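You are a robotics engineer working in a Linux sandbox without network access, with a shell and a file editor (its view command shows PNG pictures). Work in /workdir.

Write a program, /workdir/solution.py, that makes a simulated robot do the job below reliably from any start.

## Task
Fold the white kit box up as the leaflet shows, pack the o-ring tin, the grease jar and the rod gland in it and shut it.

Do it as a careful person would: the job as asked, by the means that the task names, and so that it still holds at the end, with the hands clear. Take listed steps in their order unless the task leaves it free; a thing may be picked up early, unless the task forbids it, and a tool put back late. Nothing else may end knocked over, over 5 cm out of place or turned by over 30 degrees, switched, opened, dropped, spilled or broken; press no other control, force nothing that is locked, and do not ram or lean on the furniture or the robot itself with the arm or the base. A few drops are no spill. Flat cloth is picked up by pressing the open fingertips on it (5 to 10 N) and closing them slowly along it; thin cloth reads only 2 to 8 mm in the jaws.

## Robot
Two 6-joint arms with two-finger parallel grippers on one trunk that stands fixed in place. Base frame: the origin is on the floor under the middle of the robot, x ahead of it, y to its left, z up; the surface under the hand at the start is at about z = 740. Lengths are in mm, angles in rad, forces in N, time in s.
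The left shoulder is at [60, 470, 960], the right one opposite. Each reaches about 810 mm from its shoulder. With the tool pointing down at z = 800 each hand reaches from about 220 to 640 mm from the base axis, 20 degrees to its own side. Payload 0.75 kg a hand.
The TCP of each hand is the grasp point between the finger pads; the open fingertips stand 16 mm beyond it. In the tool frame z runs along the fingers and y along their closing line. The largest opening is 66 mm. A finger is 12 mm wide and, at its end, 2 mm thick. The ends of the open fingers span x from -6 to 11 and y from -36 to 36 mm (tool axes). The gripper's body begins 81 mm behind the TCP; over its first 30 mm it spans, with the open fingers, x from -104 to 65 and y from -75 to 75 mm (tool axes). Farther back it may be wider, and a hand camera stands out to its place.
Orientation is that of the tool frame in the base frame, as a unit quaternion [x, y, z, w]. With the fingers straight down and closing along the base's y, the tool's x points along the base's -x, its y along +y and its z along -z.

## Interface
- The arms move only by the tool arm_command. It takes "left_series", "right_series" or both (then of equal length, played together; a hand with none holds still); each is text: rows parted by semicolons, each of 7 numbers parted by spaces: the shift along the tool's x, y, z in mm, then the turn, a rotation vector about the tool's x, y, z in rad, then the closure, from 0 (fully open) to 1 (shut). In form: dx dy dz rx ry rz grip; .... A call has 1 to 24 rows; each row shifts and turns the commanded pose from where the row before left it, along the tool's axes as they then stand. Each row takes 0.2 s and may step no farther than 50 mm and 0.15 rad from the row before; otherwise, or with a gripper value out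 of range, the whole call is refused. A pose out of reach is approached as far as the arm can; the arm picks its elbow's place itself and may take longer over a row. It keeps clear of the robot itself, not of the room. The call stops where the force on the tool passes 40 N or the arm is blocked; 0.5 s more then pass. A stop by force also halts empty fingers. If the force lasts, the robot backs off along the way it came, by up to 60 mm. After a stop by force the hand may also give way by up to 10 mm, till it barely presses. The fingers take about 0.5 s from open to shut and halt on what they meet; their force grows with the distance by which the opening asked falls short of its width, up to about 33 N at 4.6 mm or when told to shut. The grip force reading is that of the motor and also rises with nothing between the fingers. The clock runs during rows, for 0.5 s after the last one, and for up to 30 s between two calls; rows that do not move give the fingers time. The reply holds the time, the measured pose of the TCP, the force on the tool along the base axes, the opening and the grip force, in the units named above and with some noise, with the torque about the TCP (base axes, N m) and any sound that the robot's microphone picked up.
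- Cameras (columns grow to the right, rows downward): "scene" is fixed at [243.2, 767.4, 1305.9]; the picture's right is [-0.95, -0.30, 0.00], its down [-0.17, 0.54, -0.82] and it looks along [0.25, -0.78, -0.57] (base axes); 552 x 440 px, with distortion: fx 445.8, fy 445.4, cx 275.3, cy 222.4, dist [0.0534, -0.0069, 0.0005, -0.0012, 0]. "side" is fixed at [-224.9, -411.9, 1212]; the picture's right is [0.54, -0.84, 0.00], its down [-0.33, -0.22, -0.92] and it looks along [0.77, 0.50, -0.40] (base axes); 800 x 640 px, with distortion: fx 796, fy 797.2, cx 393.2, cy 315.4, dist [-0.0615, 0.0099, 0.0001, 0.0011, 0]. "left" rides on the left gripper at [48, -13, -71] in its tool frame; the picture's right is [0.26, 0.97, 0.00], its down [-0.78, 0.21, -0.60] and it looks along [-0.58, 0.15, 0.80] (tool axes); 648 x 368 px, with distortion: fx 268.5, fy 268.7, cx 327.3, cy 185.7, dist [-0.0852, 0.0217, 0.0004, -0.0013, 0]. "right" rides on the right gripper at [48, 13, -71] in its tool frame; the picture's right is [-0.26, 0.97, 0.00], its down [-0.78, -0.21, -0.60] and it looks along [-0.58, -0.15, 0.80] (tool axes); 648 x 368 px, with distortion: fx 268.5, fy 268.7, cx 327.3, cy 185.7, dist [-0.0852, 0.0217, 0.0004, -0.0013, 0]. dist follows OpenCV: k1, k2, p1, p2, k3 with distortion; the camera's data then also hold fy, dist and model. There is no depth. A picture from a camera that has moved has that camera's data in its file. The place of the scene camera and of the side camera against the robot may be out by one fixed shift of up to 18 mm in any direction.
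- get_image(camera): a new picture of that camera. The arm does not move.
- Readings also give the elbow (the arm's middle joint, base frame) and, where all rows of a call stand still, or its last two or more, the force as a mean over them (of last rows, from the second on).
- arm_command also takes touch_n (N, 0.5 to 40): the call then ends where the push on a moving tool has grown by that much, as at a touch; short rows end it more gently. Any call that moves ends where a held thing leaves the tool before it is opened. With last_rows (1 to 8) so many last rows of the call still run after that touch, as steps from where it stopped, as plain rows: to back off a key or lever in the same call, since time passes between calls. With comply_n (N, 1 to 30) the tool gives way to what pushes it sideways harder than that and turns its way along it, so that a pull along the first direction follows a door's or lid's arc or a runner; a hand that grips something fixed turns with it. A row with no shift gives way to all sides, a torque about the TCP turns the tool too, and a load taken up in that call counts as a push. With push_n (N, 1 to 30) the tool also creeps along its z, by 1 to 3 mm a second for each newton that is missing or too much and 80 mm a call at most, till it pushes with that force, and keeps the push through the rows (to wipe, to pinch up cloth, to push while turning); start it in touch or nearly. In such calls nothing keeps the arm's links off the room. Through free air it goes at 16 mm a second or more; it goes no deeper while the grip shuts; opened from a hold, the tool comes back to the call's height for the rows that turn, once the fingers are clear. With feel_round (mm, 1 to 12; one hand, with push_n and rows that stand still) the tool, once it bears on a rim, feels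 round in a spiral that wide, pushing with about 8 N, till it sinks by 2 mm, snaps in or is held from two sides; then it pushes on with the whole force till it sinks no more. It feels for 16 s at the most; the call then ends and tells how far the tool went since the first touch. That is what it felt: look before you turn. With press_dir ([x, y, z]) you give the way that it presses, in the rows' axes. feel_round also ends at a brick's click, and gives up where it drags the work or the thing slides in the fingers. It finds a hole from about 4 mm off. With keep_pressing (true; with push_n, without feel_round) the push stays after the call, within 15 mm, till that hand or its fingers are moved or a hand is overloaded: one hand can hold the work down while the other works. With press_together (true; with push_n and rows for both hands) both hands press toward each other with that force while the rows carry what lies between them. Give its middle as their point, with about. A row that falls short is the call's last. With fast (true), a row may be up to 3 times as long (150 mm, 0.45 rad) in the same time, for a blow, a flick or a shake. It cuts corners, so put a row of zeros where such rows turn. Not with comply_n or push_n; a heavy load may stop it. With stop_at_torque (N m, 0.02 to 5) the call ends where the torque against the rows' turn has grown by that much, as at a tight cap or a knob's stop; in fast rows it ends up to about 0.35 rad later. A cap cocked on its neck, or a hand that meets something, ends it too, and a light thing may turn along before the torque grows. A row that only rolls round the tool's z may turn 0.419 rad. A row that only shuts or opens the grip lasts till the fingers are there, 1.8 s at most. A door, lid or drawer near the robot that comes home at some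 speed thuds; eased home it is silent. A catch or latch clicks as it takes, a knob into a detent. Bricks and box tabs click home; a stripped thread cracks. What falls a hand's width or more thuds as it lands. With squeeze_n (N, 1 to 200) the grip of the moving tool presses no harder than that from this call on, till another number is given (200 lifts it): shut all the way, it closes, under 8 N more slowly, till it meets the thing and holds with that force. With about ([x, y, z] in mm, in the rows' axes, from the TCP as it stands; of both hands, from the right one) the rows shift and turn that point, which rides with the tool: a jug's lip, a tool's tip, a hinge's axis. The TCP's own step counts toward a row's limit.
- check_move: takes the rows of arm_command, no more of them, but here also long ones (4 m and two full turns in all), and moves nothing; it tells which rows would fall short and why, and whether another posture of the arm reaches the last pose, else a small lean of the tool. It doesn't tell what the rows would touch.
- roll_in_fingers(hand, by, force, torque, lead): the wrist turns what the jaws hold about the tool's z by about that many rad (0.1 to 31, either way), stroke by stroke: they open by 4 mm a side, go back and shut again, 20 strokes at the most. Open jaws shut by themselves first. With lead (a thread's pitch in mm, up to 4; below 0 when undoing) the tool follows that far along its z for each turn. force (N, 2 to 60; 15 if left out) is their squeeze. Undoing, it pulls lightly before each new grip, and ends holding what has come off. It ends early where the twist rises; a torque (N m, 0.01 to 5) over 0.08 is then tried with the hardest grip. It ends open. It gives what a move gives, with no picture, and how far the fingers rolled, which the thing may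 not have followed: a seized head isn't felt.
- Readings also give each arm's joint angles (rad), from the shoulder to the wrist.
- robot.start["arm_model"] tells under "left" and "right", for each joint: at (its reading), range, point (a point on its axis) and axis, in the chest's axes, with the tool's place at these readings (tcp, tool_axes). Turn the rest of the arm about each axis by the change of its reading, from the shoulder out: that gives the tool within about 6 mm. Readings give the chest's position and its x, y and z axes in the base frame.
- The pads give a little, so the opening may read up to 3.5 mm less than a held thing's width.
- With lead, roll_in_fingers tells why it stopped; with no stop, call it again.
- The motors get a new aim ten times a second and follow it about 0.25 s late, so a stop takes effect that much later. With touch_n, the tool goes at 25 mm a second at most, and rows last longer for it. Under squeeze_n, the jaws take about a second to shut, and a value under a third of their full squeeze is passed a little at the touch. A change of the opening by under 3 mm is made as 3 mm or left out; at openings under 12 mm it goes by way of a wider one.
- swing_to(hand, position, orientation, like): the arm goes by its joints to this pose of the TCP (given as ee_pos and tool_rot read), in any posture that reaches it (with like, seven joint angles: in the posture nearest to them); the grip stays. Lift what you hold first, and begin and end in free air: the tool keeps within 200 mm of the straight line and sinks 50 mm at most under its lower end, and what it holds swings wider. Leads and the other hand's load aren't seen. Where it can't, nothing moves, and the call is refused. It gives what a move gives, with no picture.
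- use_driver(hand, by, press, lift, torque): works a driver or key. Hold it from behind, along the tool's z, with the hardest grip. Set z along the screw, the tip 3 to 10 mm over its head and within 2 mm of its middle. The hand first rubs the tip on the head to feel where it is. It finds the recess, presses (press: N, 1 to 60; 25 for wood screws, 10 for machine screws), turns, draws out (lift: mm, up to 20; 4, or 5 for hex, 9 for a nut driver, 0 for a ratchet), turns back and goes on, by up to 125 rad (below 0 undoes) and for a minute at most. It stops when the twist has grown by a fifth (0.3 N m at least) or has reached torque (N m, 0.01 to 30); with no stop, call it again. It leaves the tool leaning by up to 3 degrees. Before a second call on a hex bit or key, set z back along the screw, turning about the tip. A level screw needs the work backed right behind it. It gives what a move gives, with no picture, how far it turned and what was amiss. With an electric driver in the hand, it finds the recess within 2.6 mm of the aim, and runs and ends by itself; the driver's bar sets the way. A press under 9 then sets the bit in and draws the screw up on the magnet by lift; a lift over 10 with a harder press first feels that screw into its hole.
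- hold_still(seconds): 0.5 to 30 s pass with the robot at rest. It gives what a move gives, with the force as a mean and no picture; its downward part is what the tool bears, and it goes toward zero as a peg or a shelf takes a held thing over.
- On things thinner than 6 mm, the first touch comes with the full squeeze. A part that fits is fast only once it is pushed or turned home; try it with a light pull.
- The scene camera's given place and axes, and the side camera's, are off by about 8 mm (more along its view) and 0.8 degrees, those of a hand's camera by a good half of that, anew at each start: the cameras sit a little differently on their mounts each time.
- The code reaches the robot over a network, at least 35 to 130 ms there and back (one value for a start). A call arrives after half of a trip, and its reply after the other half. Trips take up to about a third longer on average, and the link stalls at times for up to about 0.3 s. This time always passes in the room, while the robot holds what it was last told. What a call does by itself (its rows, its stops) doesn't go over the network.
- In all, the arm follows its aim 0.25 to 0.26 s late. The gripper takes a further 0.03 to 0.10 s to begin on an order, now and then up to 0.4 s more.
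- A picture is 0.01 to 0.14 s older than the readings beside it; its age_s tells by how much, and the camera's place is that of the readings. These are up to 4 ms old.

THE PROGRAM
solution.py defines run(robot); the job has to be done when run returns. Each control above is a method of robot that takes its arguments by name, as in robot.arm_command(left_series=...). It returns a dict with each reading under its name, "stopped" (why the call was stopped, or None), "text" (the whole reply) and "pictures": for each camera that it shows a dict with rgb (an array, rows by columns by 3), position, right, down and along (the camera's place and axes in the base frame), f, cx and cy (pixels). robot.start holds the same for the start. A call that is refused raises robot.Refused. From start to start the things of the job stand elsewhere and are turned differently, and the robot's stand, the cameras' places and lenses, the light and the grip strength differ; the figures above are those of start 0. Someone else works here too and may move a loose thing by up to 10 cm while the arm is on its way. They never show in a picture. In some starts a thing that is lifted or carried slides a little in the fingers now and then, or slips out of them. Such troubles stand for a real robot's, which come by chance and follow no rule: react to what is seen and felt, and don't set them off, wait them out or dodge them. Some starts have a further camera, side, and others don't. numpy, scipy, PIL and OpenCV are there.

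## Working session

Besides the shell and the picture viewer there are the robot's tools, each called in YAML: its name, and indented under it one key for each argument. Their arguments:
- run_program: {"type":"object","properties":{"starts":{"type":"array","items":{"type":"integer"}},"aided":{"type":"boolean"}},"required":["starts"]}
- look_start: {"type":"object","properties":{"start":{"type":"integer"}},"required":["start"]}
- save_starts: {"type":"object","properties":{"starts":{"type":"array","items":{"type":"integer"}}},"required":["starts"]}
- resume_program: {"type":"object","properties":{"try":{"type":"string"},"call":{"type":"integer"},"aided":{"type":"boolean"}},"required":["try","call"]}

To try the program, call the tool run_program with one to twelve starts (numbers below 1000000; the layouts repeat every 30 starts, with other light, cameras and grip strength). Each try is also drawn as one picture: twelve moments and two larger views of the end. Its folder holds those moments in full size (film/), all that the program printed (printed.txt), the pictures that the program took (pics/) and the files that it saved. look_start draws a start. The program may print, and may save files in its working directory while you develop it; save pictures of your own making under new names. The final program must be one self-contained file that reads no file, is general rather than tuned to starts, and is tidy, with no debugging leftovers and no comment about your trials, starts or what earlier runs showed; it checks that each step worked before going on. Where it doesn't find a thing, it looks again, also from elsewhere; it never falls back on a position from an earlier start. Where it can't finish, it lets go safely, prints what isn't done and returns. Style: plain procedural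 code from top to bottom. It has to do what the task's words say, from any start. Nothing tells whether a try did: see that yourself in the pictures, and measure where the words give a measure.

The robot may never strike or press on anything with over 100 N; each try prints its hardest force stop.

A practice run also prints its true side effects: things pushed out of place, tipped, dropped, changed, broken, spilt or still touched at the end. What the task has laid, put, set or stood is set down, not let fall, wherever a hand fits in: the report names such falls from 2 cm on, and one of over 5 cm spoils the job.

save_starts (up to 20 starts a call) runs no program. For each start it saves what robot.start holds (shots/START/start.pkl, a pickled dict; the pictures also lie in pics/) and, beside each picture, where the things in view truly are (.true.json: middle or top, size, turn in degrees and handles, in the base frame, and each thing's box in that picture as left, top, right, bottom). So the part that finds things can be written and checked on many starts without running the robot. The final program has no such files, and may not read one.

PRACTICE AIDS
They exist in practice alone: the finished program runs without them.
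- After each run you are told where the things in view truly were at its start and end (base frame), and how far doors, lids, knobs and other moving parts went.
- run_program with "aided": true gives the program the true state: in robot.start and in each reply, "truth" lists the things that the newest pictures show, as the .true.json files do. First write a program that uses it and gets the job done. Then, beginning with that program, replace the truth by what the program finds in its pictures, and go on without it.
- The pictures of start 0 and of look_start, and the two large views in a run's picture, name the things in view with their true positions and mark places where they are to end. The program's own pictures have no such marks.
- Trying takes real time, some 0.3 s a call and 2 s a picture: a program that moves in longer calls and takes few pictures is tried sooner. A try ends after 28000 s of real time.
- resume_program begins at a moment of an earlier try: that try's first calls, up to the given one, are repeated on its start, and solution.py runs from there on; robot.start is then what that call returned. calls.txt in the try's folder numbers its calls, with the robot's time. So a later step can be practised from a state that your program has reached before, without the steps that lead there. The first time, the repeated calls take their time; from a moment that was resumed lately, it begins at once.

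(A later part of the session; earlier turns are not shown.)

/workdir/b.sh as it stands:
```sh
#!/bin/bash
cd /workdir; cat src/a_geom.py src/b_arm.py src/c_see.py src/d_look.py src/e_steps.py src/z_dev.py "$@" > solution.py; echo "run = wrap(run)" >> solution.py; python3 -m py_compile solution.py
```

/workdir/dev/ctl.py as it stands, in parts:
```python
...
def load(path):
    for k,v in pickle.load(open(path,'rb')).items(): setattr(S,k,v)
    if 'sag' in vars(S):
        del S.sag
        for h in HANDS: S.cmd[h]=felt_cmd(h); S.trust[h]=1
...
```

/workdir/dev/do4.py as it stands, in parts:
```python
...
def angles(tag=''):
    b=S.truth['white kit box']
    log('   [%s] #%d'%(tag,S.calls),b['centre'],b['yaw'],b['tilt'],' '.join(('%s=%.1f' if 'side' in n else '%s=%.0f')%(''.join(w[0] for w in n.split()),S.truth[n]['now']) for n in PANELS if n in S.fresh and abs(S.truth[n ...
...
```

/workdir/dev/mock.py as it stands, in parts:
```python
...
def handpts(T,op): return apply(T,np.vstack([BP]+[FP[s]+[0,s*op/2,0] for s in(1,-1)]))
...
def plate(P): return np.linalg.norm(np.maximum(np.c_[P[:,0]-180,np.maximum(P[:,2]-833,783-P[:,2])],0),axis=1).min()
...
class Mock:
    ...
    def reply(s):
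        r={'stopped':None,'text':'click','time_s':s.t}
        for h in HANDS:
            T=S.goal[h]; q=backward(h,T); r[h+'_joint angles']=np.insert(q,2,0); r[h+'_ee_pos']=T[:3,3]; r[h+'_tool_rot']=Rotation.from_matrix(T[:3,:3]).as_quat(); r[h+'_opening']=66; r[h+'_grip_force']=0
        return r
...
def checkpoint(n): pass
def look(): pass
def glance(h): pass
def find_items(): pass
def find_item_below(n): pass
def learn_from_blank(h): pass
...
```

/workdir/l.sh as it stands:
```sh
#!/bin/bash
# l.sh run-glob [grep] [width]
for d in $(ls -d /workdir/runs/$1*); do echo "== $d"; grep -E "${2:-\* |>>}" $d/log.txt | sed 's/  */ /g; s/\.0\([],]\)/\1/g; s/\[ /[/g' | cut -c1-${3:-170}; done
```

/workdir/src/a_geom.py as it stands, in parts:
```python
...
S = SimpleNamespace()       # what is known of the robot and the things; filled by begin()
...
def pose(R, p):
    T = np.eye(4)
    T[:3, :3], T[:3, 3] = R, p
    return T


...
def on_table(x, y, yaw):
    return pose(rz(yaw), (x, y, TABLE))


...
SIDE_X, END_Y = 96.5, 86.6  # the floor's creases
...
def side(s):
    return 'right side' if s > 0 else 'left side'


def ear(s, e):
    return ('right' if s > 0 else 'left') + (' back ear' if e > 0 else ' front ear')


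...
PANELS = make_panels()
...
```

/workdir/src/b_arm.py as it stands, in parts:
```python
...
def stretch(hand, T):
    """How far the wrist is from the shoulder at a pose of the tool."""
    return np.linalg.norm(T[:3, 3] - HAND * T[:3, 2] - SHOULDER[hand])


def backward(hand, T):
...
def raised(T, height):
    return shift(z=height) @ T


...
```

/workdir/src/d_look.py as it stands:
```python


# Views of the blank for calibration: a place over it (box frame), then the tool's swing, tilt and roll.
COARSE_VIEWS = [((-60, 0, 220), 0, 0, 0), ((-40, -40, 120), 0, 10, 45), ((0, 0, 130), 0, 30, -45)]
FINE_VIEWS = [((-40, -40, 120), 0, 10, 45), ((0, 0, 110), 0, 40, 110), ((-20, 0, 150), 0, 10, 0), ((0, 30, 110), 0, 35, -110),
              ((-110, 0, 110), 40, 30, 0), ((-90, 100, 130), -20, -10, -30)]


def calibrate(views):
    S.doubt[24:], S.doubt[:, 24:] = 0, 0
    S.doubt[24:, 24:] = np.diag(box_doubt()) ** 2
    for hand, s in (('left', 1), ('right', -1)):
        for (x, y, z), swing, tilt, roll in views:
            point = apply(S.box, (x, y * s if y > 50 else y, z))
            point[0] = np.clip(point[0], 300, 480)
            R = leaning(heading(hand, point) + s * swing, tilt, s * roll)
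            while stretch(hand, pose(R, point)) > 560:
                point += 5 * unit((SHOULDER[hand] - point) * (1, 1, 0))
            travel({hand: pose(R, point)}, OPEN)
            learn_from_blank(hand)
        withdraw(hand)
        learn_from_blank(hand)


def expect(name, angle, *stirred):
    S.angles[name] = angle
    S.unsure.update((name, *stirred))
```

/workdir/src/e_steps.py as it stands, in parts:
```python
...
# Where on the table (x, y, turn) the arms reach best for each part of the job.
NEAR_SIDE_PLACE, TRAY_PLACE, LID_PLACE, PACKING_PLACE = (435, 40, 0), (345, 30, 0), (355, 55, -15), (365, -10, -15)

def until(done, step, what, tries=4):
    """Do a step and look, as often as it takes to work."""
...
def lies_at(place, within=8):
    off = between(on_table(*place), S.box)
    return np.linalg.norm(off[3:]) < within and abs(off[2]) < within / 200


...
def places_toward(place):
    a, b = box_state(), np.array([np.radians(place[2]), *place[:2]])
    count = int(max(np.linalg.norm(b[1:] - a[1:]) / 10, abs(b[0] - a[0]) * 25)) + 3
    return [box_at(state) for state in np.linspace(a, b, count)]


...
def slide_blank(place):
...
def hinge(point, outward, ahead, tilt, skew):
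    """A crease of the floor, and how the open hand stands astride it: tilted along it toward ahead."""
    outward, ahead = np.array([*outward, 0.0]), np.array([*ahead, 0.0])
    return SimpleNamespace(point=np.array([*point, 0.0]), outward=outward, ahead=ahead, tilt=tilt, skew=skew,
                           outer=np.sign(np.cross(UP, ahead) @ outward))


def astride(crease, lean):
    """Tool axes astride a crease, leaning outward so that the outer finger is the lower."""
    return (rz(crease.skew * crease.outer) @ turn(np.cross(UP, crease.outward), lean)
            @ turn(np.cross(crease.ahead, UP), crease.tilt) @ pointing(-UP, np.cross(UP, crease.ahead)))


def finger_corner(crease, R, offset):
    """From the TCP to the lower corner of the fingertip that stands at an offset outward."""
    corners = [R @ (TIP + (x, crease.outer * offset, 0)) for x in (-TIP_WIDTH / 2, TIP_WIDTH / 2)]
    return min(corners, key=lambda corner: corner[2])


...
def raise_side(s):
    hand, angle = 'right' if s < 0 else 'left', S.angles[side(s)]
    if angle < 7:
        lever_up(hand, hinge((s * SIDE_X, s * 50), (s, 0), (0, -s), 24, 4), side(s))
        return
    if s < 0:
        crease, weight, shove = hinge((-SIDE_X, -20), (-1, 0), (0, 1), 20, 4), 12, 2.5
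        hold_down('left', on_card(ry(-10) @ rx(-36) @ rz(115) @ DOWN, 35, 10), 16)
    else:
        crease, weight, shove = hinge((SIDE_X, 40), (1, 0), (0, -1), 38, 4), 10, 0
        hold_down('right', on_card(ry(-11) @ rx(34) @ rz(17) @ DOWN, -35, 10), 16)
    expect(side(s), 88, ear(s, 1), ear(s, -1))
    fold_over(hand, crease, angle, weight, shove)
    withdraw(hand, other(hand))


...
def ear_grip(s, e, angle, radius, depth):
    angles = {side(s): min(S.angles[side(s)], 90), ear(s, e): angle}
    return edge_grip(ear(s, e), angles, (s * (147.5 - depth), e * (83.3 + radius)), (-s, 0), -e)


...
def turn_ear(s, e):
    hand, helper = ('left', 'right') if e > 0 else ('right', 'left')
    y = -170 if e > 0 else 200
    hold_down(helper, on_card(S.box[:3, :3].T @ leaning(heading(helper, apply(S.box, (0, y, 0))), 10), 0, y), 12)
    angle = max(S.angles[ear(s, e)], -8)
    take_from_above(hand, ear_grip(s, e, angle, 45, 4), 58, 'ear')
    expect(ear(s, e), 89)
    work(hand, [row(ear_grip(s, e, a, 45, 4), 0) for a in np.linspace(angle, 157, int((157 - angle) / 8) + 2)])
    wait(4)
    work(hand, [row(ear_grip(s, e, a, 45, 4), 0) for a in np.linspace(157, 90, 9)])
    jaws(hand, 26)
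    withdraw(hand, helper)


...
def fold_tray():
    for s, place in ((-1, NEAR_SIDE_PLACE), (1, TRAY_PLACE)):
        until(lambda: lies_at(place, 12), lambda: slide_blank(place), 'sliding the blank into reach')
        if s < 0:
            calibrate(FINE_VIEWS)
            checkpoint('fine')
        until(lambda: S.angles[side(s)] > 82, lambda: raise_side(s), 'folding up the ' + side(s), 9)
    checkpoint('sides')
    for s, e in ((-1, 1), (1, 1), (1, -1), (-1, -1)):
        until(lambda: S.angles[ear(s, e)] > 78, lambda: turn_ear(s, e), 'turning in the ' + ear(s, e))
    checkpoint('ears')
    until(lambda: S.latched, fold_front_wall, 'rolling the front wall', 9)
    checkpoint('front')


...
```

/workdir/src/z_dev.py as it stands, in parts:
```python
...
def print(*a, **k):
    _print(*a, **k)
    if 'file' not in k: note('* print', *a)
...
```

```bash
cd /workdir; python3 - <<'EOF'
p='dev/mock.py'; s=open(p).read()
s=s.replace("r[h+'_opening']=66;","r[h+'_opening']=58;")
s=s.replace("else op\n","else 58\n")
s=s.replace("def look(): pass","def look():\n    for s in (1,-1):\n        for e in (1,-1):\n            if S.angles[side(s)]>80 and S.angles[ear(s,e)]==0: S.angles[ear(s,e)]=-25")
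open(p,'w').write(s)
EOF
python3 dev/mock.py 0 3 6 2>&1 | tail -40
```

```text
0
   park rod gland [ 350. -176.] [ 350. -262.] [45.  8.]
The box is folded, packed and shut.
   t 833.8000000000011
3
   park o-ring tin [ 538. -180.] [ 545. -262.] [31.  8.]
   park grease jar [ 359. -160.] [ 365. -262.] [46.  8.]
   park rod gland [ 637. -136.] [ 455. -277.] [30. 28.]
The box is folded, packed and shut.
   t 875.0000000000011
6
   park o-ring tin [ 289. -164.] [ 485. -262.] [53.  8.]
   park rod gland [ 501. -144.] [ 560. -277.] [36.  8.]
The box is folded, packed and shut.
   t 855.8000000000014
raise_side/lever_up l q5 {0: -4, 3: -4, 6: -4}
raise_side/lever_up l jump {0: -1, 3: -1, 6: -1}
raise_side/lever_up/withdraw/move l q5 {0: -3, 3: -3, 6: -3}
raise_side/hold_down/come_down/move r q5 {0: 0, 3: 0, 6: 0}
raise_side/hold_down r q5 {0: -1, 3: -1, 6: -1}
raise_side/fold_over r q5 {0: -1, 3: -1, 6: -1}
raise_side/withdraw/move r q5 {0: -1, 3: -1, 6: -1}
turn_ear/take_from_above/move l plate {0: -12, 3: -12, 6: -12}
turn_ear r d {0: -10, 3: -10, 6: -10}
turn_ear/take_from_above/move r plate {0: -12, 3: -12, 6: -12}
fold_front_wall/stand_front_wall r hand {0: -1, 3: -1, 6: -1}
fold_front_wall/break_wall_top r jump {0: -18, 3: -18, 6: -18}
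fold_front_wall/break_wall_top r hand {0: -7, 3: -7, 6: -7}
fold_front_wall/break_wall_top l hand {0: -7, 3: -7, 6: -7}
fold_front_wall/roll_inner_wall r hand {0: -2, 3: -2, 6: -2}
pack_and_check/pack/pick_up/move r leaf {0: -20}
pack_and_check/pack/put_down/move r leaf {0: -15}
park_next/park/park/pick_up/travel r leaf {3: -10}
park_next/park/park/pick_up/move r leaf {3: -41}
park_next/park/park/put_down/move r leaf {3: -21}
park_next/park/park/put_down/travel r leaf {3: -4}
```

```bash
cd /workdir; cat > dev/q.py <<'EOF'
import glob
src=open('/workdir/dev/mock.py').read().split('class Mock')[0]
exec(src)
S.box=on_table(*TRAY_PLACE); S.angles={n:0. for n in PANELS}; S.angles[side(1)]=S.angles[side(-1)]=87
for s,e in ((-1,1),(1,1),(1,-1),(-1,-1)):
    h='left' if e>0 else 'right'
    for a in (-35,-20,-8,0,90,157):
        T=S.box@ear_grip(s,e,a,45,4); print(s,e,a,np.degrees(backward(h,T)),round(stretch(h,T)),'plate',round(plate(handpts(T,50))),round(plate(handpts(raised(T,25),50))))
for tilt,y in ((24,50),(12,50),(16,20),(10,60),(12,70)):
    c=hinge((SIDE_X,y),(1,0),(0,-1),tilt,4)
    for a in (0,30):
        R=astride(c,2.5-a); T=S.box@pose(R,c.point-finger_corner(c,R,-29)); print(tilt,y,a,np.degrees(backward('left',T)),round(stretch('left',T)))
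EOF
python3 dev/q.py
```

```text
-1 1 -35 [  65.   21.  120.   -4.   38. -167.] 351 plate 0 0
-1 1 -20 [ 63.  21. 120.  -4.  38. 176.] 351 plate 0 4
-1 1 -8 [ 61.  21. 120.  -4.  38. 163.] 354 plate 2 14
-1 1 0 [ 60.  21. 119.  -4.  38. 154.] 356 plate 11 22
-1 1 90 [ 58.  29. 103.  -4.  46.  60.] 422 plate 50 64
-1 1 157 [64. 33. 96. -4. 49. -1.] 446 plate 27 37
1 1 -35 [ 38.  47.  70.   2.  66. -88.] 529 plate 218 225
1 1 -20 [ 38.  45.  74.   2.  64. -73.] 518 plate 208 215
1 1 -8 [ 38.  43.  77.   2.  62. -61.] 510 plate 202 209
1 1 0 [ 39.  42.  78.   2.  62. -52.] 505 plate 197 204
1 1 90 [45. 42. 79.  2. 61. 44.] 502 plate 163 169
1 1 157 [ 46.  51.  62.   2.  70. 112.] 548 plate 175 183
1 -1 -35 [ 42.  56.  52.   2.  74. -83.] 567 plate 216 222
1 -1 -20 [ 43.  53.  58.   2.  72. -68.] 557 plate 205 211
1 -1 -8 [ 43.  51.  61.   2.  70. -56.] 549 plate 199 206
1 -1 0 [ 44.  50.  63.   2.  69. -47.] 545 plate 197 204
1 -1 90 [50. 50. 62.  2. 69. 49.] 546 plate 163 169
1 -1 157 [ 50.  64.  35.   2.  83. 117.] 593 plate 175 183
-1 -1 -35 [  69.   28.  107.   -4.   44. -164.] 406 plate 0 0
-1 -1 -20 [ 67.  28. 107.  -4.  44. 180.] 405 plate 0 4
-1 -1 -8 [ 65.  28. 107.  -4.  44. 166.] 407 plate 2 14
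-1 -1 0 [ 65.  28. 106.  -4.  45. 157.] 410 plate 11 22
-1 -1 90 [62. 37. 88. -3. 53. 64.] 474 plate 50 64
-1 -1 157 [67. 42. 80. -3. 58.  2.] 501 plate 27 37
24 50 0 [ 37.  50.  75.  28.  45. -67.] 515
24 50 30 [ 45.  40.  98. -25.   7. -22.] 442
12 50 0 [ 40.  54.  63.  12.  57. -52.] 545
12 50 30 [ 49.  42.  89. -34.  26. -12.] 472
16 20 0 [ 41.  56.  59.  16.  56. -52.] 554
16 20 30 [ 51.  45.  85. -30.  24. -14.] 484
10 60 0 [ 40.  54.  64.  11.  58. -51.] 543
10 60 30 [ 49.  42.  90. -35.  27. -11.] 470
12 70 0 [ 38.  51.  68.  13.  55. -54.] 532
12 70 30 [ 48.  40.  93. -35.  23. -11.] 457
```

```bash
cd /workdir; python3 - <<'EOF'
p='src/e_steps.py'; s=open(p).read()
s=s.replace("NEAR_SIDE_PLACE, TRAY_PLACE, LID_PLACE, PACKING_PLACE = (435, 40, 0), (345, 30, 0), (355, 55, -15), (365, -10, -15)",
"NEAR_SIDE_PLACE, FAR_SIDE_PLACE, FRONT_PLACE = (435, 40, 0), (343, 28, 0), (370, 25, 0)\nLID_PLACE, PACKING_PLACE = (355, 55, -15), (365, -10, -15)")
s=s.replace("(1, TRAY_PLACE)","(1, FAR_SIDE_PLACE)")
s=s.replace('''    for s, e in ((-1, 1), (1, 1), (1, -1), (-1, -1)):
        until(lambda: S.angles[ear(s, e)] > 78, lambda: turn_ear(s, e), 'turning in the ' + ear(s, e))
''','''    for s, place in ((1, FAR_SIDE_PLACE), (-1, FRONT_PLACE)):
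        for e in (1, -1):
            until(lambda: lies_at(place, 12), lambda: slide_blank(place), 'sliding the blank into reach')
            until(lambda: S.angles[ear(s, e)] > 78, lambda: turn_ear(s, e), 'turning in the ' + ear(s, e))
''')
s=s.replace("angle = max(S.angles[ear(s, e)], -8)","angle = max(S.angles[ear(s, e)], -8 if s < 0 else -35)")
s=s.replace("hinge((s * SIDE_X, s * 50), (s, 0), (0, -s), 24, 4)","hinge((s * SIDE_X, s * 60), (s, 0), (0, -s), 18 - 6 * s, 4)")
open(p,'w').write(s)
EOF
./b.sh src/y_truth.py; python3 dev/mock.py 6 2>&1 | tail -40
```

```text
6
   park o-ring tin [ 289. -164.] [ 485. -262.] [53.  8.]
   park rod gland [ 501. -144.] [ 560. -277.] [36.  8.]
The box is folded, packed and shut.
   t 878.6000000000014
raise_side/hold_down/come_down/move r q5 {6: -1}
raise_side/hold_down r q5 {6: -1}
raise_side/fold_over r q5 {6: -1}
raise_side/withdraw/move r q5 {6: -1}
turn_ear r d {6: -7}
fold_front_wall/stand_front_wall r hand {6: -1}
fold_front_wall/break_wall_top r jump {6: -12}
fold_front_wall/break_wall_top r hand {6: -7}
fold_front_wall/break_wall_top l hand {6: -7}
fold_front_wall/roll_inner_wall r hand {6: -2}
```

```bash
cd /workdir; sed -i 's/return \[box_at(state) for state in np.linspace(a, b, count)\]/return [box_at(state) for state in np.linspace(a, a + 1.08 * (b - a), count)]/' src/e_steps.py; ./b.sh src/y_truth.py
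```

```text
(no output)
```

run_program:
  starts: [0,7,12,21]
  aided: true

```text
start 0: the program ran to its end; ended at 491 s after 305 calls; force stops 0; side effects: none; picture: runs/052_start0/film.png
truly, at the start (base frame, mm): white kit box middle [455.0, 49.0, 741.0], turned 8.0 degrees; o-ring tin middle [486.0, -245.0, 751.0], turned 2.0 degrees; white kit box inside top [455.0, 51.0, 743.0], turned 8.0 degrees; grease jar middle [586.0, -260.0, 752.0], turned -37.0 degrees; rod gland middle [350.0, -176.0, 751.0], turned -132.0 degrees; white kit box left side middle [333.0, 32.0, 741.0], turned to 0.0 degrees (shut 90.0, open 0.0); white kit box left back ear middle [318.0, 143.0, 741.0], turned to 0.0 degrees (shut 90.0, open 0.0); white kit box inner wall middle [479.0, -122.0, 741.0], turned to -0.0 degrees (shut 90.0, open 0.0); white kit box back wall middle [439.0, 161.0, 741.0], turned to -0.0 degrees (shut 90.0, open 0.0); white kit box left front ear middle [349.0, -80.0, 741.0], turned to -0.0 degrees (shut 90.0, open 0.0); white kit box wall top middle [475.0, -93.0, 741.0], turned to -0.0 degrees (shut 90.0, open 0.0); white kit box left lid wing middle [312.0, 256.0, 741.0], turned to 0.0 degrees (shut 90.0, open 0.0); white kit box front wall middle [470.0, -63.0, 741.0], turned to -0.0 degrees (shut 90.0, open 0.0); white kit box lid middle [424.0, 268.0, 741.0], turned to 0.0 degrees (shut 90.0, open 0.0); white kit box right side middle [577.0, 66.0, 741.0], turned to 0.0 degrees (shut 90.0, open 0.0); white kit box right back ear middle [561.0, 177.0, 741.0], turned to 0.0 degrees (shut 90.0, open 0.0)
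truly, at the end (base frame, mm): white kit box middle [347.0, 29.0, 741.0], turned 6.0 degrees; o-ring tin middle [486.0, -245.0, 751.0], turned 2.0 degrees; white kit box inside top [347.0, 31.0, 743.0], turned 6.0 degrees; grease jar middle [586.0, -260.0, 752.0], turned -37.0 degrees; rod gland middle [349.0, -261.0, 751.0], turned -134.0 degrees; white kit box left front ear middle [245.0, -89.0, 768.0], turned to -35.2 degrees (shut 90.0, open 0.0); white kit box inner wall middle [365.0, -142.0, 742.0], turned to 0.1 degrees (shut 90.0, open 0.0); white kit box wall top middle [362.0, -113.0, 742.0], turned to -0.1 degrees (shut 90.0, open 0.0); white kit box front wall middle [359.0, -83.0, 742.0], turned to 0.2 degrees (shut 90.0, open 0.0); white kit box lid flap middle [315.0, 352.0, 742.0], turned to 0.2 degrees (shut 90.0, open 0.0); white kit box lid middle [325.0, 249.0, 742.0], turned to -0.0 degrees (shut 90.0, open 0.0); white kit box left side middle [251.0, 20.0, 768.0], turned to 88.8 degrees (shut 90.0, open 0.0); white kit box right lid wing middle [437.0, 264.0, 742.0], turned to 0.3 degrees (shut 90.0, open 0.0); white kit box left lid wing middle [213.0, 242.0, 742.0], turned to 0.3 degrees (shut 90.0, open 0.0); white kit box back wall middle [336.0, 142.0, 742.0], turned to 0.0 degrees (shut 90.0, open 0.0); white kit box right front ear middle [481.0, -70.0, 742.0], turned to 0.2 degrees (shut 90.0, open 0.0)
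truly, parts that move: white kit box left side turns from 90 (shut) to 0 (open) degrees: 0 at the start, 0 to 159 on the way, 88.8 at the end; white kit box left back ear turns from 90 (shut) to 0 (open) degrees: 0 at the start, -71.4 to 0 on the way, -35.2 at the end; white kit box inner wall turns from 90 (shut) to 0 (open) degrees: -0 at the start, -0 to 0.1 on the way, 0.1 at the end; white kit box back wall turns from 90 (shut) to 0 (open) degrees: -0 at the start, -0.1 to 0.1 on the way, 0 at the end; white kit box left front ear turns from 90 (shut) to 0 (open) degrees: -0 at the start, -71.4 to -0 on the way, -35.2 at the end; white kit box wall top turns from 90 (shut) to 0 (open) degrees: -0 at the start, -0.1 to -0 on the way, -0.1 at the end; white kit box left lid wing turns from 90 (shut) to 0 (open) degrees: 0 at the start, 0 to 0.3 on the way, 0.3 at the end; white kit box front wall turns from 90 (shut) to 0 (open) degrees: -0 at the start, -0.1 to 0.2 on the way, 0.2 at the end
folding up the right side: the fingertip slid over the card; trying again
Not done: folding up the right side, and the steps after it.

start 7: the program ran to its end; ended at 524 s after 328 calls; force stops 0; side effects: none; picture: runs/052_start7/film.png
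truly, at the start (base frame, mm): white kit box middle [401.0, 111.0, 741.0], turned -1.0 degrees; o-ring tin middle [496.0, -212.0, 751.0], turned -165.0 degrees; white kit box inside top [401.0, 113.0, 743.0], turned -1.0 degrees; grease jar middle [422.0, -141.0, 752.0], turned -65.0 degrees; rod gland middle [587.0, -193.0, 751.0], turned 30.0 degrees; white kit box inner wall middle [399.0, -61.0, 741.0], turned to -0.0 degrees (shut 90.0, open 0.0); white kit box wall top middle [399.0, -32.0, 741.0], turned to -0.0 degrees (shut 90.0, open 0.0); white kit box left front ear middle [277.0, 0.0, 741.0], turned to -0.0 degrees (shut 90.0, open 0.0); white kit box front wall middle [400.0, -2.0, 741.0], turned to -0.0 degrees (shut 90.0, open 0.0); white kit box left side middle [278.0, 113.0, 741.0], turned to 0.0 degrees (shut 90.0, open 0.0); white kit box left back ear middle [279.0, 225.0, 741.0], turned to 0.0 degrees (shut 90.0, open 0.0); white kit box right front ear middle [523.0, -3.0, 741.0], turned to -0.0 degrees (shut 90.0, open 0.0); white kit box back wall middle [402.0, 224.0, 741.0], turned to -0.0 degrees (shut 90.0, open 0.0); white kit box left lid wing middle [291.0, 337.0, 741.0], turned to 0.0 degrees (shut 90.0, open 0.0); white kit box right side middle [524.0, 110.0, 741.0], turned to 0.0 degrees (shut 90.0, open 0.0); white kit box lid middle [404.0, 332.0, 741.0], turned to 0.0 degrees (shut 90.0, open 0.0)
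truly, at the end (base frame, mm): white kit box middle [340.0, 35.0, 742.0], turned 4.0 degrees; o-ring tin middle [500.0, -263.0, 751.0], turned -171.0 degrees; white kit box inside top [340.0, 37.0, 743.0], turned 4.0 degrees; grease jar middle [335.0, -279.0, 752.0], turned -33.0 degrees; rod gland middle [394.0, -263.0, 751.0], turned 34.0 degrees; white kit box left front ear middle [240.0, -83.0, 767.0], turned to -20.8 degrees (shut 90.0, open 0.0); white kit box inner wall middle [354.0, -137.0, 742.0], turned to 0.1 degrees (shut 90.0, open 0.0); white kit box wall top middle [351.0, -107.0, 742.0], turned to -0.0 degrees (shut 90.0, open 0.0); white kit box front wall middle [349.0, -78.0, 742.0], turned to 0.2 degrees (shut 90.0, open 0.0); white kit box lid flap middle [316.0, 359.0, 742.0], turned to 0.5 degrees (shut 90.0, open 0.0); white kit box lid middle [324.0, 256.0, 741.0], turned to 0.0 degrees (shut 90.0, open 0.0); white kit box right lid wing middle [436.0, 268.0, 742.0], turned to 0.2 degrees (shut 90.0, open 0.0); white kit box left lid wing middle [211.0, 251.0, 742.0], turned to 0.5 degrees (shut 90.0, open 0.0); white kit box left side middle [242.0, 28.0, 768.0], turned to 85.7 degrees (shut 90.0, open 0.0); white kit box right front ear middle [467.0, -68.0, 756.0], turned to -0.3 degrees (shut 90.0, open 0.0); white kit box left back ear middle [223.0, 137.0, 767.0], turned to -21.7 degrees (shut 90.0, open 0.0)
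truly, parts that move: white kit box inner wall turns from 90 (shut) to 0 (open) degrees: -0 at the start, -0 to 0.2 on the way, 0.1 at the end; white kit box wall top turns from 90 (shut) to 0 (open) degrees: -0 at the start, -0.2 to -0 on the way, -0 at the end; white kit box left front ear turns from 90 (shut) to 0 (open) degrees: -0 at the start, -46.3 to 0.1 on the way, -20.8 at the end; white kit box front wall turns from 90 (shut) to 0 (open) degrees: -0 at the start, -0 to 0.4 on the way, 0.2 at the end; white kit box left side turns from 90 (shut) to 0 (open) degrees: 0 at the start, 0 to 151.7 on the way, 85.7 at the end; white kit box left back ear turns from 90 (shut) to 0 (open) degrees: 0 at the start, -46.3 to 0 on the way, -21.7 at the end; white kit box right front ear turns from 90 (shut) to 0 (open) degrees: -0 at the start, -0.3 to 0.3 on the way, -0.3 at the end; white kit box back wall turns from 90 (shut) to 0 (open) degrees: -0 at the start, -0.2 to 0.2 on the way, -0.1 at the end
Not done: folding up the right side, and the steps after it.

start 12: the program ran to its end; ended at 505 s after 307 calls; force stops 0; side effects: none; picture: runs/052_start12/film.png
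truly, at the start (base frame, mm): white kit box middle [435.0, 21.0, 741.0], turned -9.0 degrees; o-ring tin middle [310.0, -276.0, 751.0], turned 56.0 degrees; white kit box inside top [435.0, 23.0, 743.0], turned -9.0 degrees; grease jar middle [302.0, -192.0, 752.0], turned 94.0 degrees; rod gland middle [549.0, -233.0, 751.0], turned 180.0 degrees; white kit box left side middle [313.0, 40.0, 741.0], turned to 0.0 degrees (shut 90.0, open 0.0); white kit box left back ear middle [331.0, 151.0, 741.0], turned to 0.0 degrees (shut 90.0, open 0.0); white kit box back wall middle [453.0, 133.0, 741.0], turned to -0.0 degrees (shut 90.0, open 0.0); white kit box left front ear middle [296.0, -71.0, 741.0], turned to -0.0 degrees (shut 90.0, open 0.0); white kit box left lid wing middle [359.0, 261.0, 741.0], turned to 0.0 degrees (shut 90.0, open 0.0); white kit box front wall middle [417.0, -91.0, 741.0], turned to -0.0 degrees (shut 90.0, open 0.0); white kit box lid middle [470.0, 240.0, 741.0], turned to 0.0 degrees (shut 90.0, open 0.0); white kit box wall top middle [413.0, -120.0, 741.0], turned to -0.0 degrees (shut 90.0, open 0.0); white kit box right side middle [557.0, 2.0, 741.0], turned to 0.0 degrees (shut 90.0, open 0.0); white kit box right back ear middle [574.0, 113.0, 741.0], turned to 0.0 degrees (shut 90.0, open 0.0); white kit box inner wall middle [408.0, -149.0, 741.0], turned to -0.0 degrees (shut 90.0, open 0.0)
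truly, at the end (base frame, mm): white kit box middle [344.0, 32.0, 742.0], turned 3.0 degrees; o-ring tin middle [310.0, -276.0, 751.0], turned 56.0 degrees; white kit box inside top [344.0, 33.0, 743.0], turned 3.0 degrees; grease jar middle [410.0, -262.0, 752.0], turned 76.0 degrees; rod gland middle [544.0, -264.0, 751.0], turned 177.0 degrees; white kit box left front ear middle [240.0, -84.0, 767.0], turned to -21.9 degrees (shut 90.0, open 0.0); white kit box inner wall middle [353.0, -141.0, 742.0], turned to 0.1 degrees (shut 90.0, open 0.0); white kit box wall top middle [351.0, -111.0, 742.0], turned to -0.1 degrees (shut 90.0, open 0.0); white kit box front wall middle [350.0, -82.0, 742.0], turned to -0.0 degrees (shut 90.0, open 0.0); white kit box lid flap middle [327.0, 356.0, 742.0], turned to 0.3 degrees (shut 90.0, open 0.0); white kit box lid middle [333.0, 252.0, 741.0], turned to 0.1 degrees (shut 90.0, open 0.0); white kit box left lid wing middle [220.0, 250.0, 742.0], turned to 0.3 degrees (shut 90.0, open 0.0); white kit box right lid wing middle [445.0, 262.0, 742.0], turned to 0.3 degrees (shut 90.0, open 0.0); white kit box left side middle [246.0, 26.0, 768.0], turned to 85.8 degrees (shut 90.0, open 0.0); white kit box right front ear middle [469.0, -75.0, 755.0], turned to 0.0 degrees (shut 90.0, open 0.0); white kit box left back ear middle [229.0, 136.0, 767.0], turned to -22.2 degrees (shut 90.0, open 0.0)
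truly, parts that move: white kit box left side turns from 90 (shut) to 0 (open) degrees: 0 at the start, 0 to 152.1 on the way, 85.8 at the end; white kit box left back ear turns from 90 (shut) to 0 (open) degrees: 0 at the start, -47.8 to 0.1 on the way, -22.2 at the end; white kit box back wall turns from 90 (shut) to 0 (open) degrees: -0 at the start, -0.1 to 0.2 on the way, -0.1 at the end; white kit box left front ear turns from 90 (shut) to 0 (open) degrees: -0 at the start, -47.9 to -0 on the way, -21.9 at the end; white kit box left lid wing turns from 90 (shut) to 0 (open) degrees: 0 at the start, 0 to 0.3 on the way, 0.3 at the end; white kit box front wall turns from 90 (shut) to 0 (open) degrees: -0 at the start, -0 to 0.3 on the way, -0 at the end; white kit box lid turns from 90 (shut) to 0 (open) degrees: 0 at the start, -0.2 to 0.1 on the way, 0.1 at the end; white kit box wall top turns from 90 (shut) to 0 (open) degrees: -0 at the start, -0.1 to -0 on the way, -0.1 at the end
folding up the right side: the fingertip slid over the card; trying again
folding up the right side: the fingertip slid over the card; trying again
Not done: folding up the right side, and the steps after it.

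start 21: the program ran to its end; ended at 554 s after 353 calls; force stops 0; side effects: none; picture: runs/052_start21/film.png
truly, at the start (base frame, mm): white kit box middle [454.0, 95.0, 741.0], turned -18.0 degrees; o-ring tin middle [531.0, -234.0, 751.0], turned -166.0 degrees; white kit box inside top [455.0, 96.0, 743.0], turned -18.0 degrees; grease jar middle [319.0, -153.0, 752.0], turned -102.0 degrees; rod gland middle [395.0, -343.0, 751.0], turned 75.0 degrees; white kit box inner wall middle [400.0, -69.0, 741.0], turned to -0.0 degrees (shut 90.0, open 0.0); white kit box wall top middle [409.0, -41.0, 741.0], turned to -0.0 degrees (shut 90.0, open 0.0); white kit box left front ear middle [302.0, 26.0, 741.0], turned to -0.0 degrees (shut 90.0, open 0.0); white kit box front wall middle [419.0, -13.0, 741.0], turned to -0.0 degrees (shut 90.0, open 0.0); white kit box left side middle [338.0, 133.0, 741.0], turned to 0.0 degrees (shut 90.0, open 0.0); white kit box right front ear middle [536.0, -51.0, 741.0], turned to -0.0 degrees (shut 90.0, open 0.0); white kit box left back ear middle [373.0, 240.0, 741.0], turned to 0.0 degrees (shut 90.0, open 0.0); white kit box back wall middle [490.0, 202.0, 741.0], turned to -0.0 degrees (shut 90.0, open 0.0); white kit box right side middle [571.0, 56.0, 741.0], turned to 0.0 degrees (shut 90.0, open 0.0); white kit box left lid wing middle [418.0, 343.0, 741.0], turned to 0.0 degrees (shut 90.0, open 0.0)
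truly, at the end (base frame, mm): white kit box middle [345.0, 32.0, 741.0], turned 4.0 degrees; o-ring tin middle [530.0, -264.0, 751.0], turned -169.0 degrees; white kit box inside top [345.0, 33.0, 743.0], turned 4.0 degrees; grease jar middle [332.0, -262.0, 752.0], turned -86.0 degrees; rod gland middle [395.0, -343.0, 751.0], turned 75.0 degrees; white kit box left front ear middle [247.0, -87.0, 767.0], turned to -12.6 degrees (shut 90.0, open 0.0); white kit box inner wall middle [357.0, -140.0, 742.0], turned to 0.1 degrees (shut 90.0, open 0.0); white kit box wall top middle [355.0, -111.0, 742.0], turned to -0.1 degrees (shut 90.0, open 0.0); white kit box front wall middle [353.0, -81.0, 742.0], turned to 0.2 degrees (shut 90.0, open 0.0); white kit box lid flap middle [324.0, 356.0, 742.0], turned to 0.4 degrees (shut 90.0, open 0.0); white kit box lid middle [331.0, 253.0, 742.0], turned to -0.0 degrees (shut 90.0, open 0.0); white kit box right lid wing middle [443.0, 263.0, 742.0], turned to 0.4 degrees (shut 90.0, open 0.0); white kit box left lid wing middle [218.0, 249.0, 742.0], turned to 0.3 degrees (shut 90.0, open 0.0); white kit box left side middle [246.0, 25.0, 768.0], turned to 84.0 degrees (shut 90.0, open 0.0); white kit box left back ear middle [233.0, 136.0, 767.0], turned to -12.6 degrees (shut 90.0, open 0.0); white kit box back wall middle [338.0, 145.0, 742.0], turned to 0.0 degrees (shut 90.0, open 0.0)
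truly, parts that move: white kit box inner wall turns from 90 (shut) to 0 (open) degrees: -0 at the start, -0 to 0.2 on the way, 0.1 at the end; white kit box wall top turns from 90 (shut) to 0 (open) degrees: -0 at the start, -0.2 to -0 on the way, -0.1 at the end; white kit box left front ear turns from 90 (shut) to 0 (open) degrees: -0 at the start, -31.2 to -0 on the way, -12.6 at the end; white kit box front wall turns from 90 (shut) to 0 (open) degrees: -0 at the start, -0 to 0.4 on the way, 0.2 at the end; white kit box left side turns from 90 (shut) to 0 (open) degrees: 0 at the start, 0 to 147.8 on the way, 84 at the end; white kit box right front ear turns from 90 (shut) to 0 (open) degrees: -0 at the start, -0 to 0.4 on the way, 0.3 at the end; white kit box left back ear turns from 90 (shut) to 0 (open) degrees: 0 at the start, -31.1 to 0.2 on the way, -12.6 at the end; white kit box back wall turns from 90 (shut) to 0 (open) degrees: -0 at the start, -0.1 to 0.2 on the way, 0 at the end
folding up the left side: the fingertip slid over the card; trying again
folding up the right side: the fingertip slid over the card; trying again
folding up the right side: the fingertip slid over the card; trying again
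Not done: folding up the right side, and the steps after it.
```

```bash
cd /workdir; ./l.sh 052 '\* (truth look|print|lever|crash|end|saved)|>>| seat|lag' 150 | sed 's/ o(.*//; s/\* truth look//'
```

```text
== /workdir/runs/052_start0
#26  [455, 49, 741] 8.0 0
#26 * saved coarse
#49  [455, 49, 741] 8.0 0
#64  [443, 39, 742] 2.0 0
#96 * saved fine
#105 * lever right 2.5 49.6 0.1
#112  [443, 40, 741] 2.0 0
#121 * lever right 3.0 53.3 4.9
#128  [443, 40, 741] 2.0 0 ls=12
#147  [442, 43, 741] 2.0 0 ls=90 lbe=-35 lfe=-36
#162  [354, 29, 742] 0.0 0 ls=89 lbe=-35 lfe=-35
#171 * lever left 3.0 49.1 0.1
#178  [354, 29, 741] 0.0 0 ls=89 lbe=-35 lfe=-35
#185 * print folding up the right side: the fingertip slid over the card; trying again
#193  [355, 29, 741] 1.0 0 ls=89 lbe=-35 lfe=-35
#202 * lever left 2.9 48.9 0.0
#209  [355, 29, 741] 1.0 0 ls=89 lbe=-35 lfe=-35
#218 * lever left 3.4 51.0 0.1
#225  [354, 29, 741] 2.0 0 ls=89 lbe=-35 lfe=-35
#234 * lever left 2.2 48.7 0.0
#241  [353, 30, 741] 2.0 0 ls=89 lbe=-35 lfe=-35
#250 * lever left 2.7 50.4 0.0
#257  [353, 30, 741] 3.0 0 ls=89 lbe=-35 lfe=-35
#266 * lever left 3.2 49.4 0.0
#273  [351, 29, 741] 4.0 0 ls=89 lbe=-35 lfe=-35
#282 * lever left 3.7 48.7 0.0
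#289  [348, 29, 741] 5.0 0 ls=89 lbe=-35 lfe=-35
#298 * lever left 2.2 50.2 0.0
#305  [347, 29, 741] 6.0 0 ls=89 lfe=-35
#305 * print Not done: folding up the right side, and the steps after it.
#305 * end sim 490 real 284 Sun Dec 27 08:49:07 2026
== /workdir/runs/052_start12
#26  [435, 21, 741] -9.0 0
#26 * saved coarse
#49  [435, 21, 741] -9.0 0
#68  [435, 21, 741] -9.0 0
#83  [434, 41, 742] -1.0 0
#115 * saved fine
#124 * lever right 2.5 55.0 7.7
#131  [434, 43, 741] -1.0 0 ls=13
#150  [434, 49, 741] -1.0 0 ls=87 lbe=-22 lfe=-22
#165  [348, 27, 742] -1.0 0 ls=86 lbe=-22 lfe=-22
#174 * lever left 2.5 49.9 0.0
#181  [349, 27, 742] 0.0 0 ls=86 lbe=-22 lfe=-22
#190 * lever left 3.0 48.4 0.0
#197  [349, 28, 742] 0.0 0 ls=86 lbe=-22 lfe=-22
#206 * lever left 3.5 51.1 3.7
#213  [346, 28, 741] 1.0 0 ls=86 lbe=-22 lfe=-22
#222 * lever left 2.2 49.9 1.5
#229  [341, 28, 741] 2.0 0 ls=86 lbe=-22 lfe=-22
#238 * lever left 2.7 50.7 2.8
#245  [340, 29, 741] 3.0 0 ls=86 lbe=-22 lfe=-22
#254 * lever left 3.2 49.9 0.0
#261  [337, 29, 741] 3.0 0 ls=86 lbe=-22 lfe=-22
#268 * print folding up the right side: the fingertip slid over the card; trying again
#276  [339, 30, 741] 3.0 0 ls=86 lbe=-22 lfe=-22
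#283 * print folding up the right side: the fingertip slid over the card; trying again
#291  [342, 31, 741] 3.0 0 ls=86 lbe=-22 lfe=-22
#300 * lever left 2.5 49.9 0.1
#307  [344, 32, 742] 3.0 0 ls=86 lbe=-22 lfe=-22
#307 * print Not done: folding up the right side, and the steps after it.
#307 * end sim 504 real 289 Sun Dec 27 08:49:05 2026
== /workdir/runs/052_start21
#26  [454, 95, 741] -18.0 0
#26 * saved coarse
#49  [454, 95, 741] -18.0 0
#68  [454, 95, 741] -18.0 0
#83  [434, 50, 742] -5.0 0
#98  [436, 44, 742] -1.0 0
#130 * saved fine
#139 * lever right 2.5 48.8 0.0
#146  [436, 44, 741] -1.0 0
#155 * lever right 3.0 49.0 0.2
#162  [434, 45, 741] -2.0 0 ls=7
#169 * print folding up the left side: the fingertip slid over the card; trying again
#177  [429, 43, 742] -2.0 0 ls=7
#196  [434, 46, 742] -2.0 0 ls=85 lbe=-13 lfe=-13
#211  [350, 28, 742] -1.0 0 ls=84 lbe=-13 lfe=-13
#220 * lever left 2.9 50.9 0.0
#227  [349, 28, 741] 0.0 0 ls=84 lbe=-13 lfe=-13
#236 * lever left 3.4 49.2 0.1
#243  [346, 29, 741] 1.0 0 ls=84 lbe=-13 lfe=-13
#250 * print folding up the right side: the fingertip slid over the card; trying again
#258  [348, 27, 742] 0.0 0 ls=84 lbe=-13 lfe=-13
#267 * lever left 1.6 50.2 0.1
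#274  [349, 28, 741] 1.0 0 ls=84 lbe=-13 lfe=-13
#283 * lever left 2.1 50.2 0.1
#290  [349, 29, 741] 1.0 0 ls=84 lbe=-13 lfe=-13
#299 * lever left 2.6 48.8 0.2
#306  [349, 31, 741] 2.0 0 ls=84 lbe=-13 lfe=-13
#315 * lever left 3.1 50.9 0.2
#322  [347, 32, 741] 3.0 0 ls=84 lbe=-13 lfe=-13
#329 * print folding up the right side: the fingertip slid over the card; trying again
#337  [346, 32, 742] 3.0 0 ls=84 lbe=-13 lfe=-13
#346 * lever left 3.0 49.0 0.1
#353  [345, 32, 741] 4.0 0 ls=84 lbe=-13 lfe=-13
#353 * print Not done: folding up the right side, and the steps after it.
#353 * end sim 553 real 320 Sun Dec 27 08:49:05 2026
== /workdir/runs/052_start7
#26  [401, 111, 741] -1.0 0
#26 * saved coarse
#49  [401, 111, 741] -1.0 0
#68  [401, 111, 741] -1.0 0
#87  [401, 111, 741] -1.0 0
#102  [431, 49, 742] -2.0 0
#134 * saved fine
#143 * lever right 2.5 54.7 8.2
#150  [430, 49, 742] -2.0 0 ls=13
#169  [429, 54, 742] -2.0 0 ls=87 lbe=-22 lfe=-22
#184  [346, 27, 741] 0.0 0 ls=86 lbe=-22 lfe=-22
#193 * lever left 2.5 51.8 0.1
#200  [345, 28, 741] 0.0 0 ls=86 lbe=-22 lfe=-22
#209 * lever left 3.0 51.8 2.2
#216  [341, 29, 741] 1.0 0 ls=86 lbe=-22 lfe=-22
#225 * lever left 3.5 51.2 2.7
#232  [340, 30, 741] 1.0 0 ls=86 lbe=-22 lfe=-22
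#241 * lever left 2.2 50.9 1.2
#248  [345, 30, 742] 2.0 0 ls=86 lbe=-22 lfe=-21
#257 * lever left 2.7 50.2 0.0
#264  [347, 31, 742] 2.0 0 ls=86 lbe=-22 lfe=-21
#273 * lever left 3.2 49.9 3.2
#280  [345, 32, 741] 3.0 0 ls=86 lbe=-22 lfe=-21
#289 * lever left 3.7 49.3 0.1
#296  [341, 34, 741] 3.0 0 ls=86 lbe=-22 lfe=-21
#305 * lever left 2.2 50.6 0.4
#312  [342, 33, 742] 4.0 0 ls=86 lbe=-22 lfe=-21
#321 * lever left 2.7 49.6 0.0
#328  [340, 35, 742] 4.0 0 ls=86 lbe=-22 lfe=-21
#328 * print Not done: folding up the right side, and the steps after it.
#328 * end sim 524 real 305 Sun Dec 27 08:49:06 2026
```

```bash
cd /workdir; ./l.sh 052_start0 'lever_up [lr]|\* lever' 150 | sed -n 1,22p; python3 - <<'EOF'
import pickle
L=pickle.load(open('/workdir/runs/052_start7/log.pkl','rb'))
t=[t for t in L[-1]['truth'] if 'ear' in t['name']][0]; print(t)
D=pickle.load(open('/workdir/runs/052_start0/data.pkl','rb'))
for i,d in enumerate(D):
    if 49<d['left_opening']<62 and d['time_s']<330: print(i,d['time_s'],d['left_opening'],d['left_grip_force'],d['left_wrist_force'],d['left_torque'])
EOF
```

```text
== /workdir/runs/052_start0
#100 raise_side/lever_up r t=147 at [-121.6 -64. 20.3] err [0.1 -2.4 1.1] F [-3.8, -8.1, 15.6] op 65.9 d 448
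#102 raise_side/lever_up r t=150 at [-121.4 -63.3 20.3] err [0.4 -1.7 1.1] F [2, -2.6, 23.7] op 58.6 d 448
#104 raise_side/lever_up r t=158 at [-108.5 -61.8 31.8] err [1. -1.1 -0.1] F [-10.5, -8.3, 18.3] op 49.6 d 525
#105 * lever right 2.5 49.6 0.1
#107 raise_side/lever_up r t=164 at [-107.8 -61.2 45.8] err [1.7 -0.5 1.9] F [13, 13.7, -7.9] op 52.5 d 524
#116 raise_side/lever_up r t=174 at [-123.3 -62.3 20.6] err [-1.5 -0.7 1.7] F [-3.3, -6.5, 13.7] op 65.9 d 447
#118 raise_side/lever_up r t=177 at [-124.9 -62.4 20.2] err [-3.1 -0.8 1.2] F [-3.6, -5.2, 23.3] op 58.6 d 447
#120 raise_side/lever_up r t=185 at [-113.4 -61.2 32.7] err [-3.6 -0.4 1. ] F [-16.8, -14.6, 21.8] op 53.3 d 523
#121 * lever right 3.0 53.3 4.9
#123 raise_side/lever_up r t=190 at [-107.8 -61.8 44.2] err [2. -1.1 0.4] F [6.9, 6.9, -7.1] op 56.3 d 523
#166 raise_side/lever_up l t=264 at [121.3 58.8 19.6] err [-0.8 0.9 1.1] F [-12, 7.7, 11.6] op 65.7 d 543
#168 raise_side/lever_up l t=267 at [122.6 59.6 19.2] err [0.5 1.7 0.7] F [4.5, -2.3, 21.6] op 58.0 d 543
#170 raise_side/lever_up l t=275 at [107.5 60.6 29.8] err [-2.7 3.5 -1.5] F [9.5, -12, 6.6] op 49.4 d 468
#171 * lever left 3.0 49.1 0.1
#173 raise_side/lever_up l t=280 at [107.3 60.9 38.3] err [-3. 3.8 -5. ] F [1.9, 1, -8.8] op 52.3 d 468
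#182 raise_side/lever_up l t=292 at [123.1 57.7 19.7] err [0.9 -0.2 1.5] F [-3.3, 2.6, 13.2] op 65.5 d 544
#184 raise_side/lever_up l t=294 at [124.5 58.6 19.3] err [2.3 0.7 1.1] F [14.5, -10.8, 20.2] op 57.5 d 544
#197 raise_side/lever_up l t=311 at [121.6 59.3 19.4] err [-0.5 1.4 0.9] F [-10.1, 10.4, 13.6] op 63.6 d 541
#199 raise_side/lever_up l t=313 at [122.5 60.2 19.2] err [0.5 2.3 0.7] F [6.6, -3.1, 21.1] op 58.0 d 541
#201 raise_side/lever_up l t=322 at [107.3 60.5 29.7] err [-2.8 3.5 -1.6] F [8.3, -10.5, 6.5] op 49.1 d 467
#202 * lever left 2.9 48.9 0.0
{'name': 'white kit box left front ear', 'centre': [240.0, -83.0, 767.0], 'handles': [[235.0, -105.0, 756.0]], 'moves': 'turns', 'axis': [-0.08, -0.01, 1.0], 'pivot': [248.0, -55.0, 769.0], 'now': -20.8, 'shut_open': [90.0, 0.0]}
102 265.5 58.2 1.1 [-8.2, 7.0, 10.2] [0.08, -0.28, -0.11]
103 266.6 58.0 1.2 [4.5, -2.3, 21.6] [0.28, -0.19, -0.03]
104 272.6 55.4 7.4 [9.2, -5.5, 22.0] [0.32, 0.31, -0.25]
105 275.4 49.4 0.0 [9.5, -12.0, 6.6] [0.31, 0.38, 0.15]
106 279.2 51.4 0.1 [9.6, -10.5, 5.9] [0.27, 0.33, 0.2]
107 280.5 52.3 0.1 [1.9, 1.0, -8.8] [-0.31, -0.16, -0.16]
108 281.9 52.3 0.0 [-1.7, 1.5, -9.0] [-0.25, -0.21, -0.14]
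113 293.1 58.0 1.8 [0.2, 1.0, 10.4] [0.14, -0.2, -0.08]
114 294.2 57.5 0.1 [14.5, -10.8, 20.2] [0.29, -0.3, -0.04]
115 295.8 51.9 5.5 [3.3, -0.7, 17.1] [-0.19, -0.43, -0.12]
116 296.5 50.0 0.1 [-15.0, 11.2, 2.3] [-0.06, -0.15, 0.05]
124 312.1 58.2 1.1 [-8.1, 9.2, 11.6] [0.1, -0.28, 0.01]
125 313.2 58.0 1.0 [6.6, -3.1, 21.1] [0.08, -0.45, 0.01]
126 319.2 56.7 5.3 [9.3, -5.0, 20.5] [0.28, 0.23, -0.18]
127 322.0 49.1 0.0 [8.3, -10.5, 6.5] [0.33, 0.42, 0.15]
128 325.3 51.0 0.0 [8.0, -8.1, 5.0] [0.25, 0.26, 0.19]
129 326.7 52.1 0.0 [0.2, 0.0, -8.9] [-0.3, -0.2, -0.16]
130 328.0 52.1 0.2 [-0.8, 2.3, -9.8] [-0.25, -0.23, -0.14]
```

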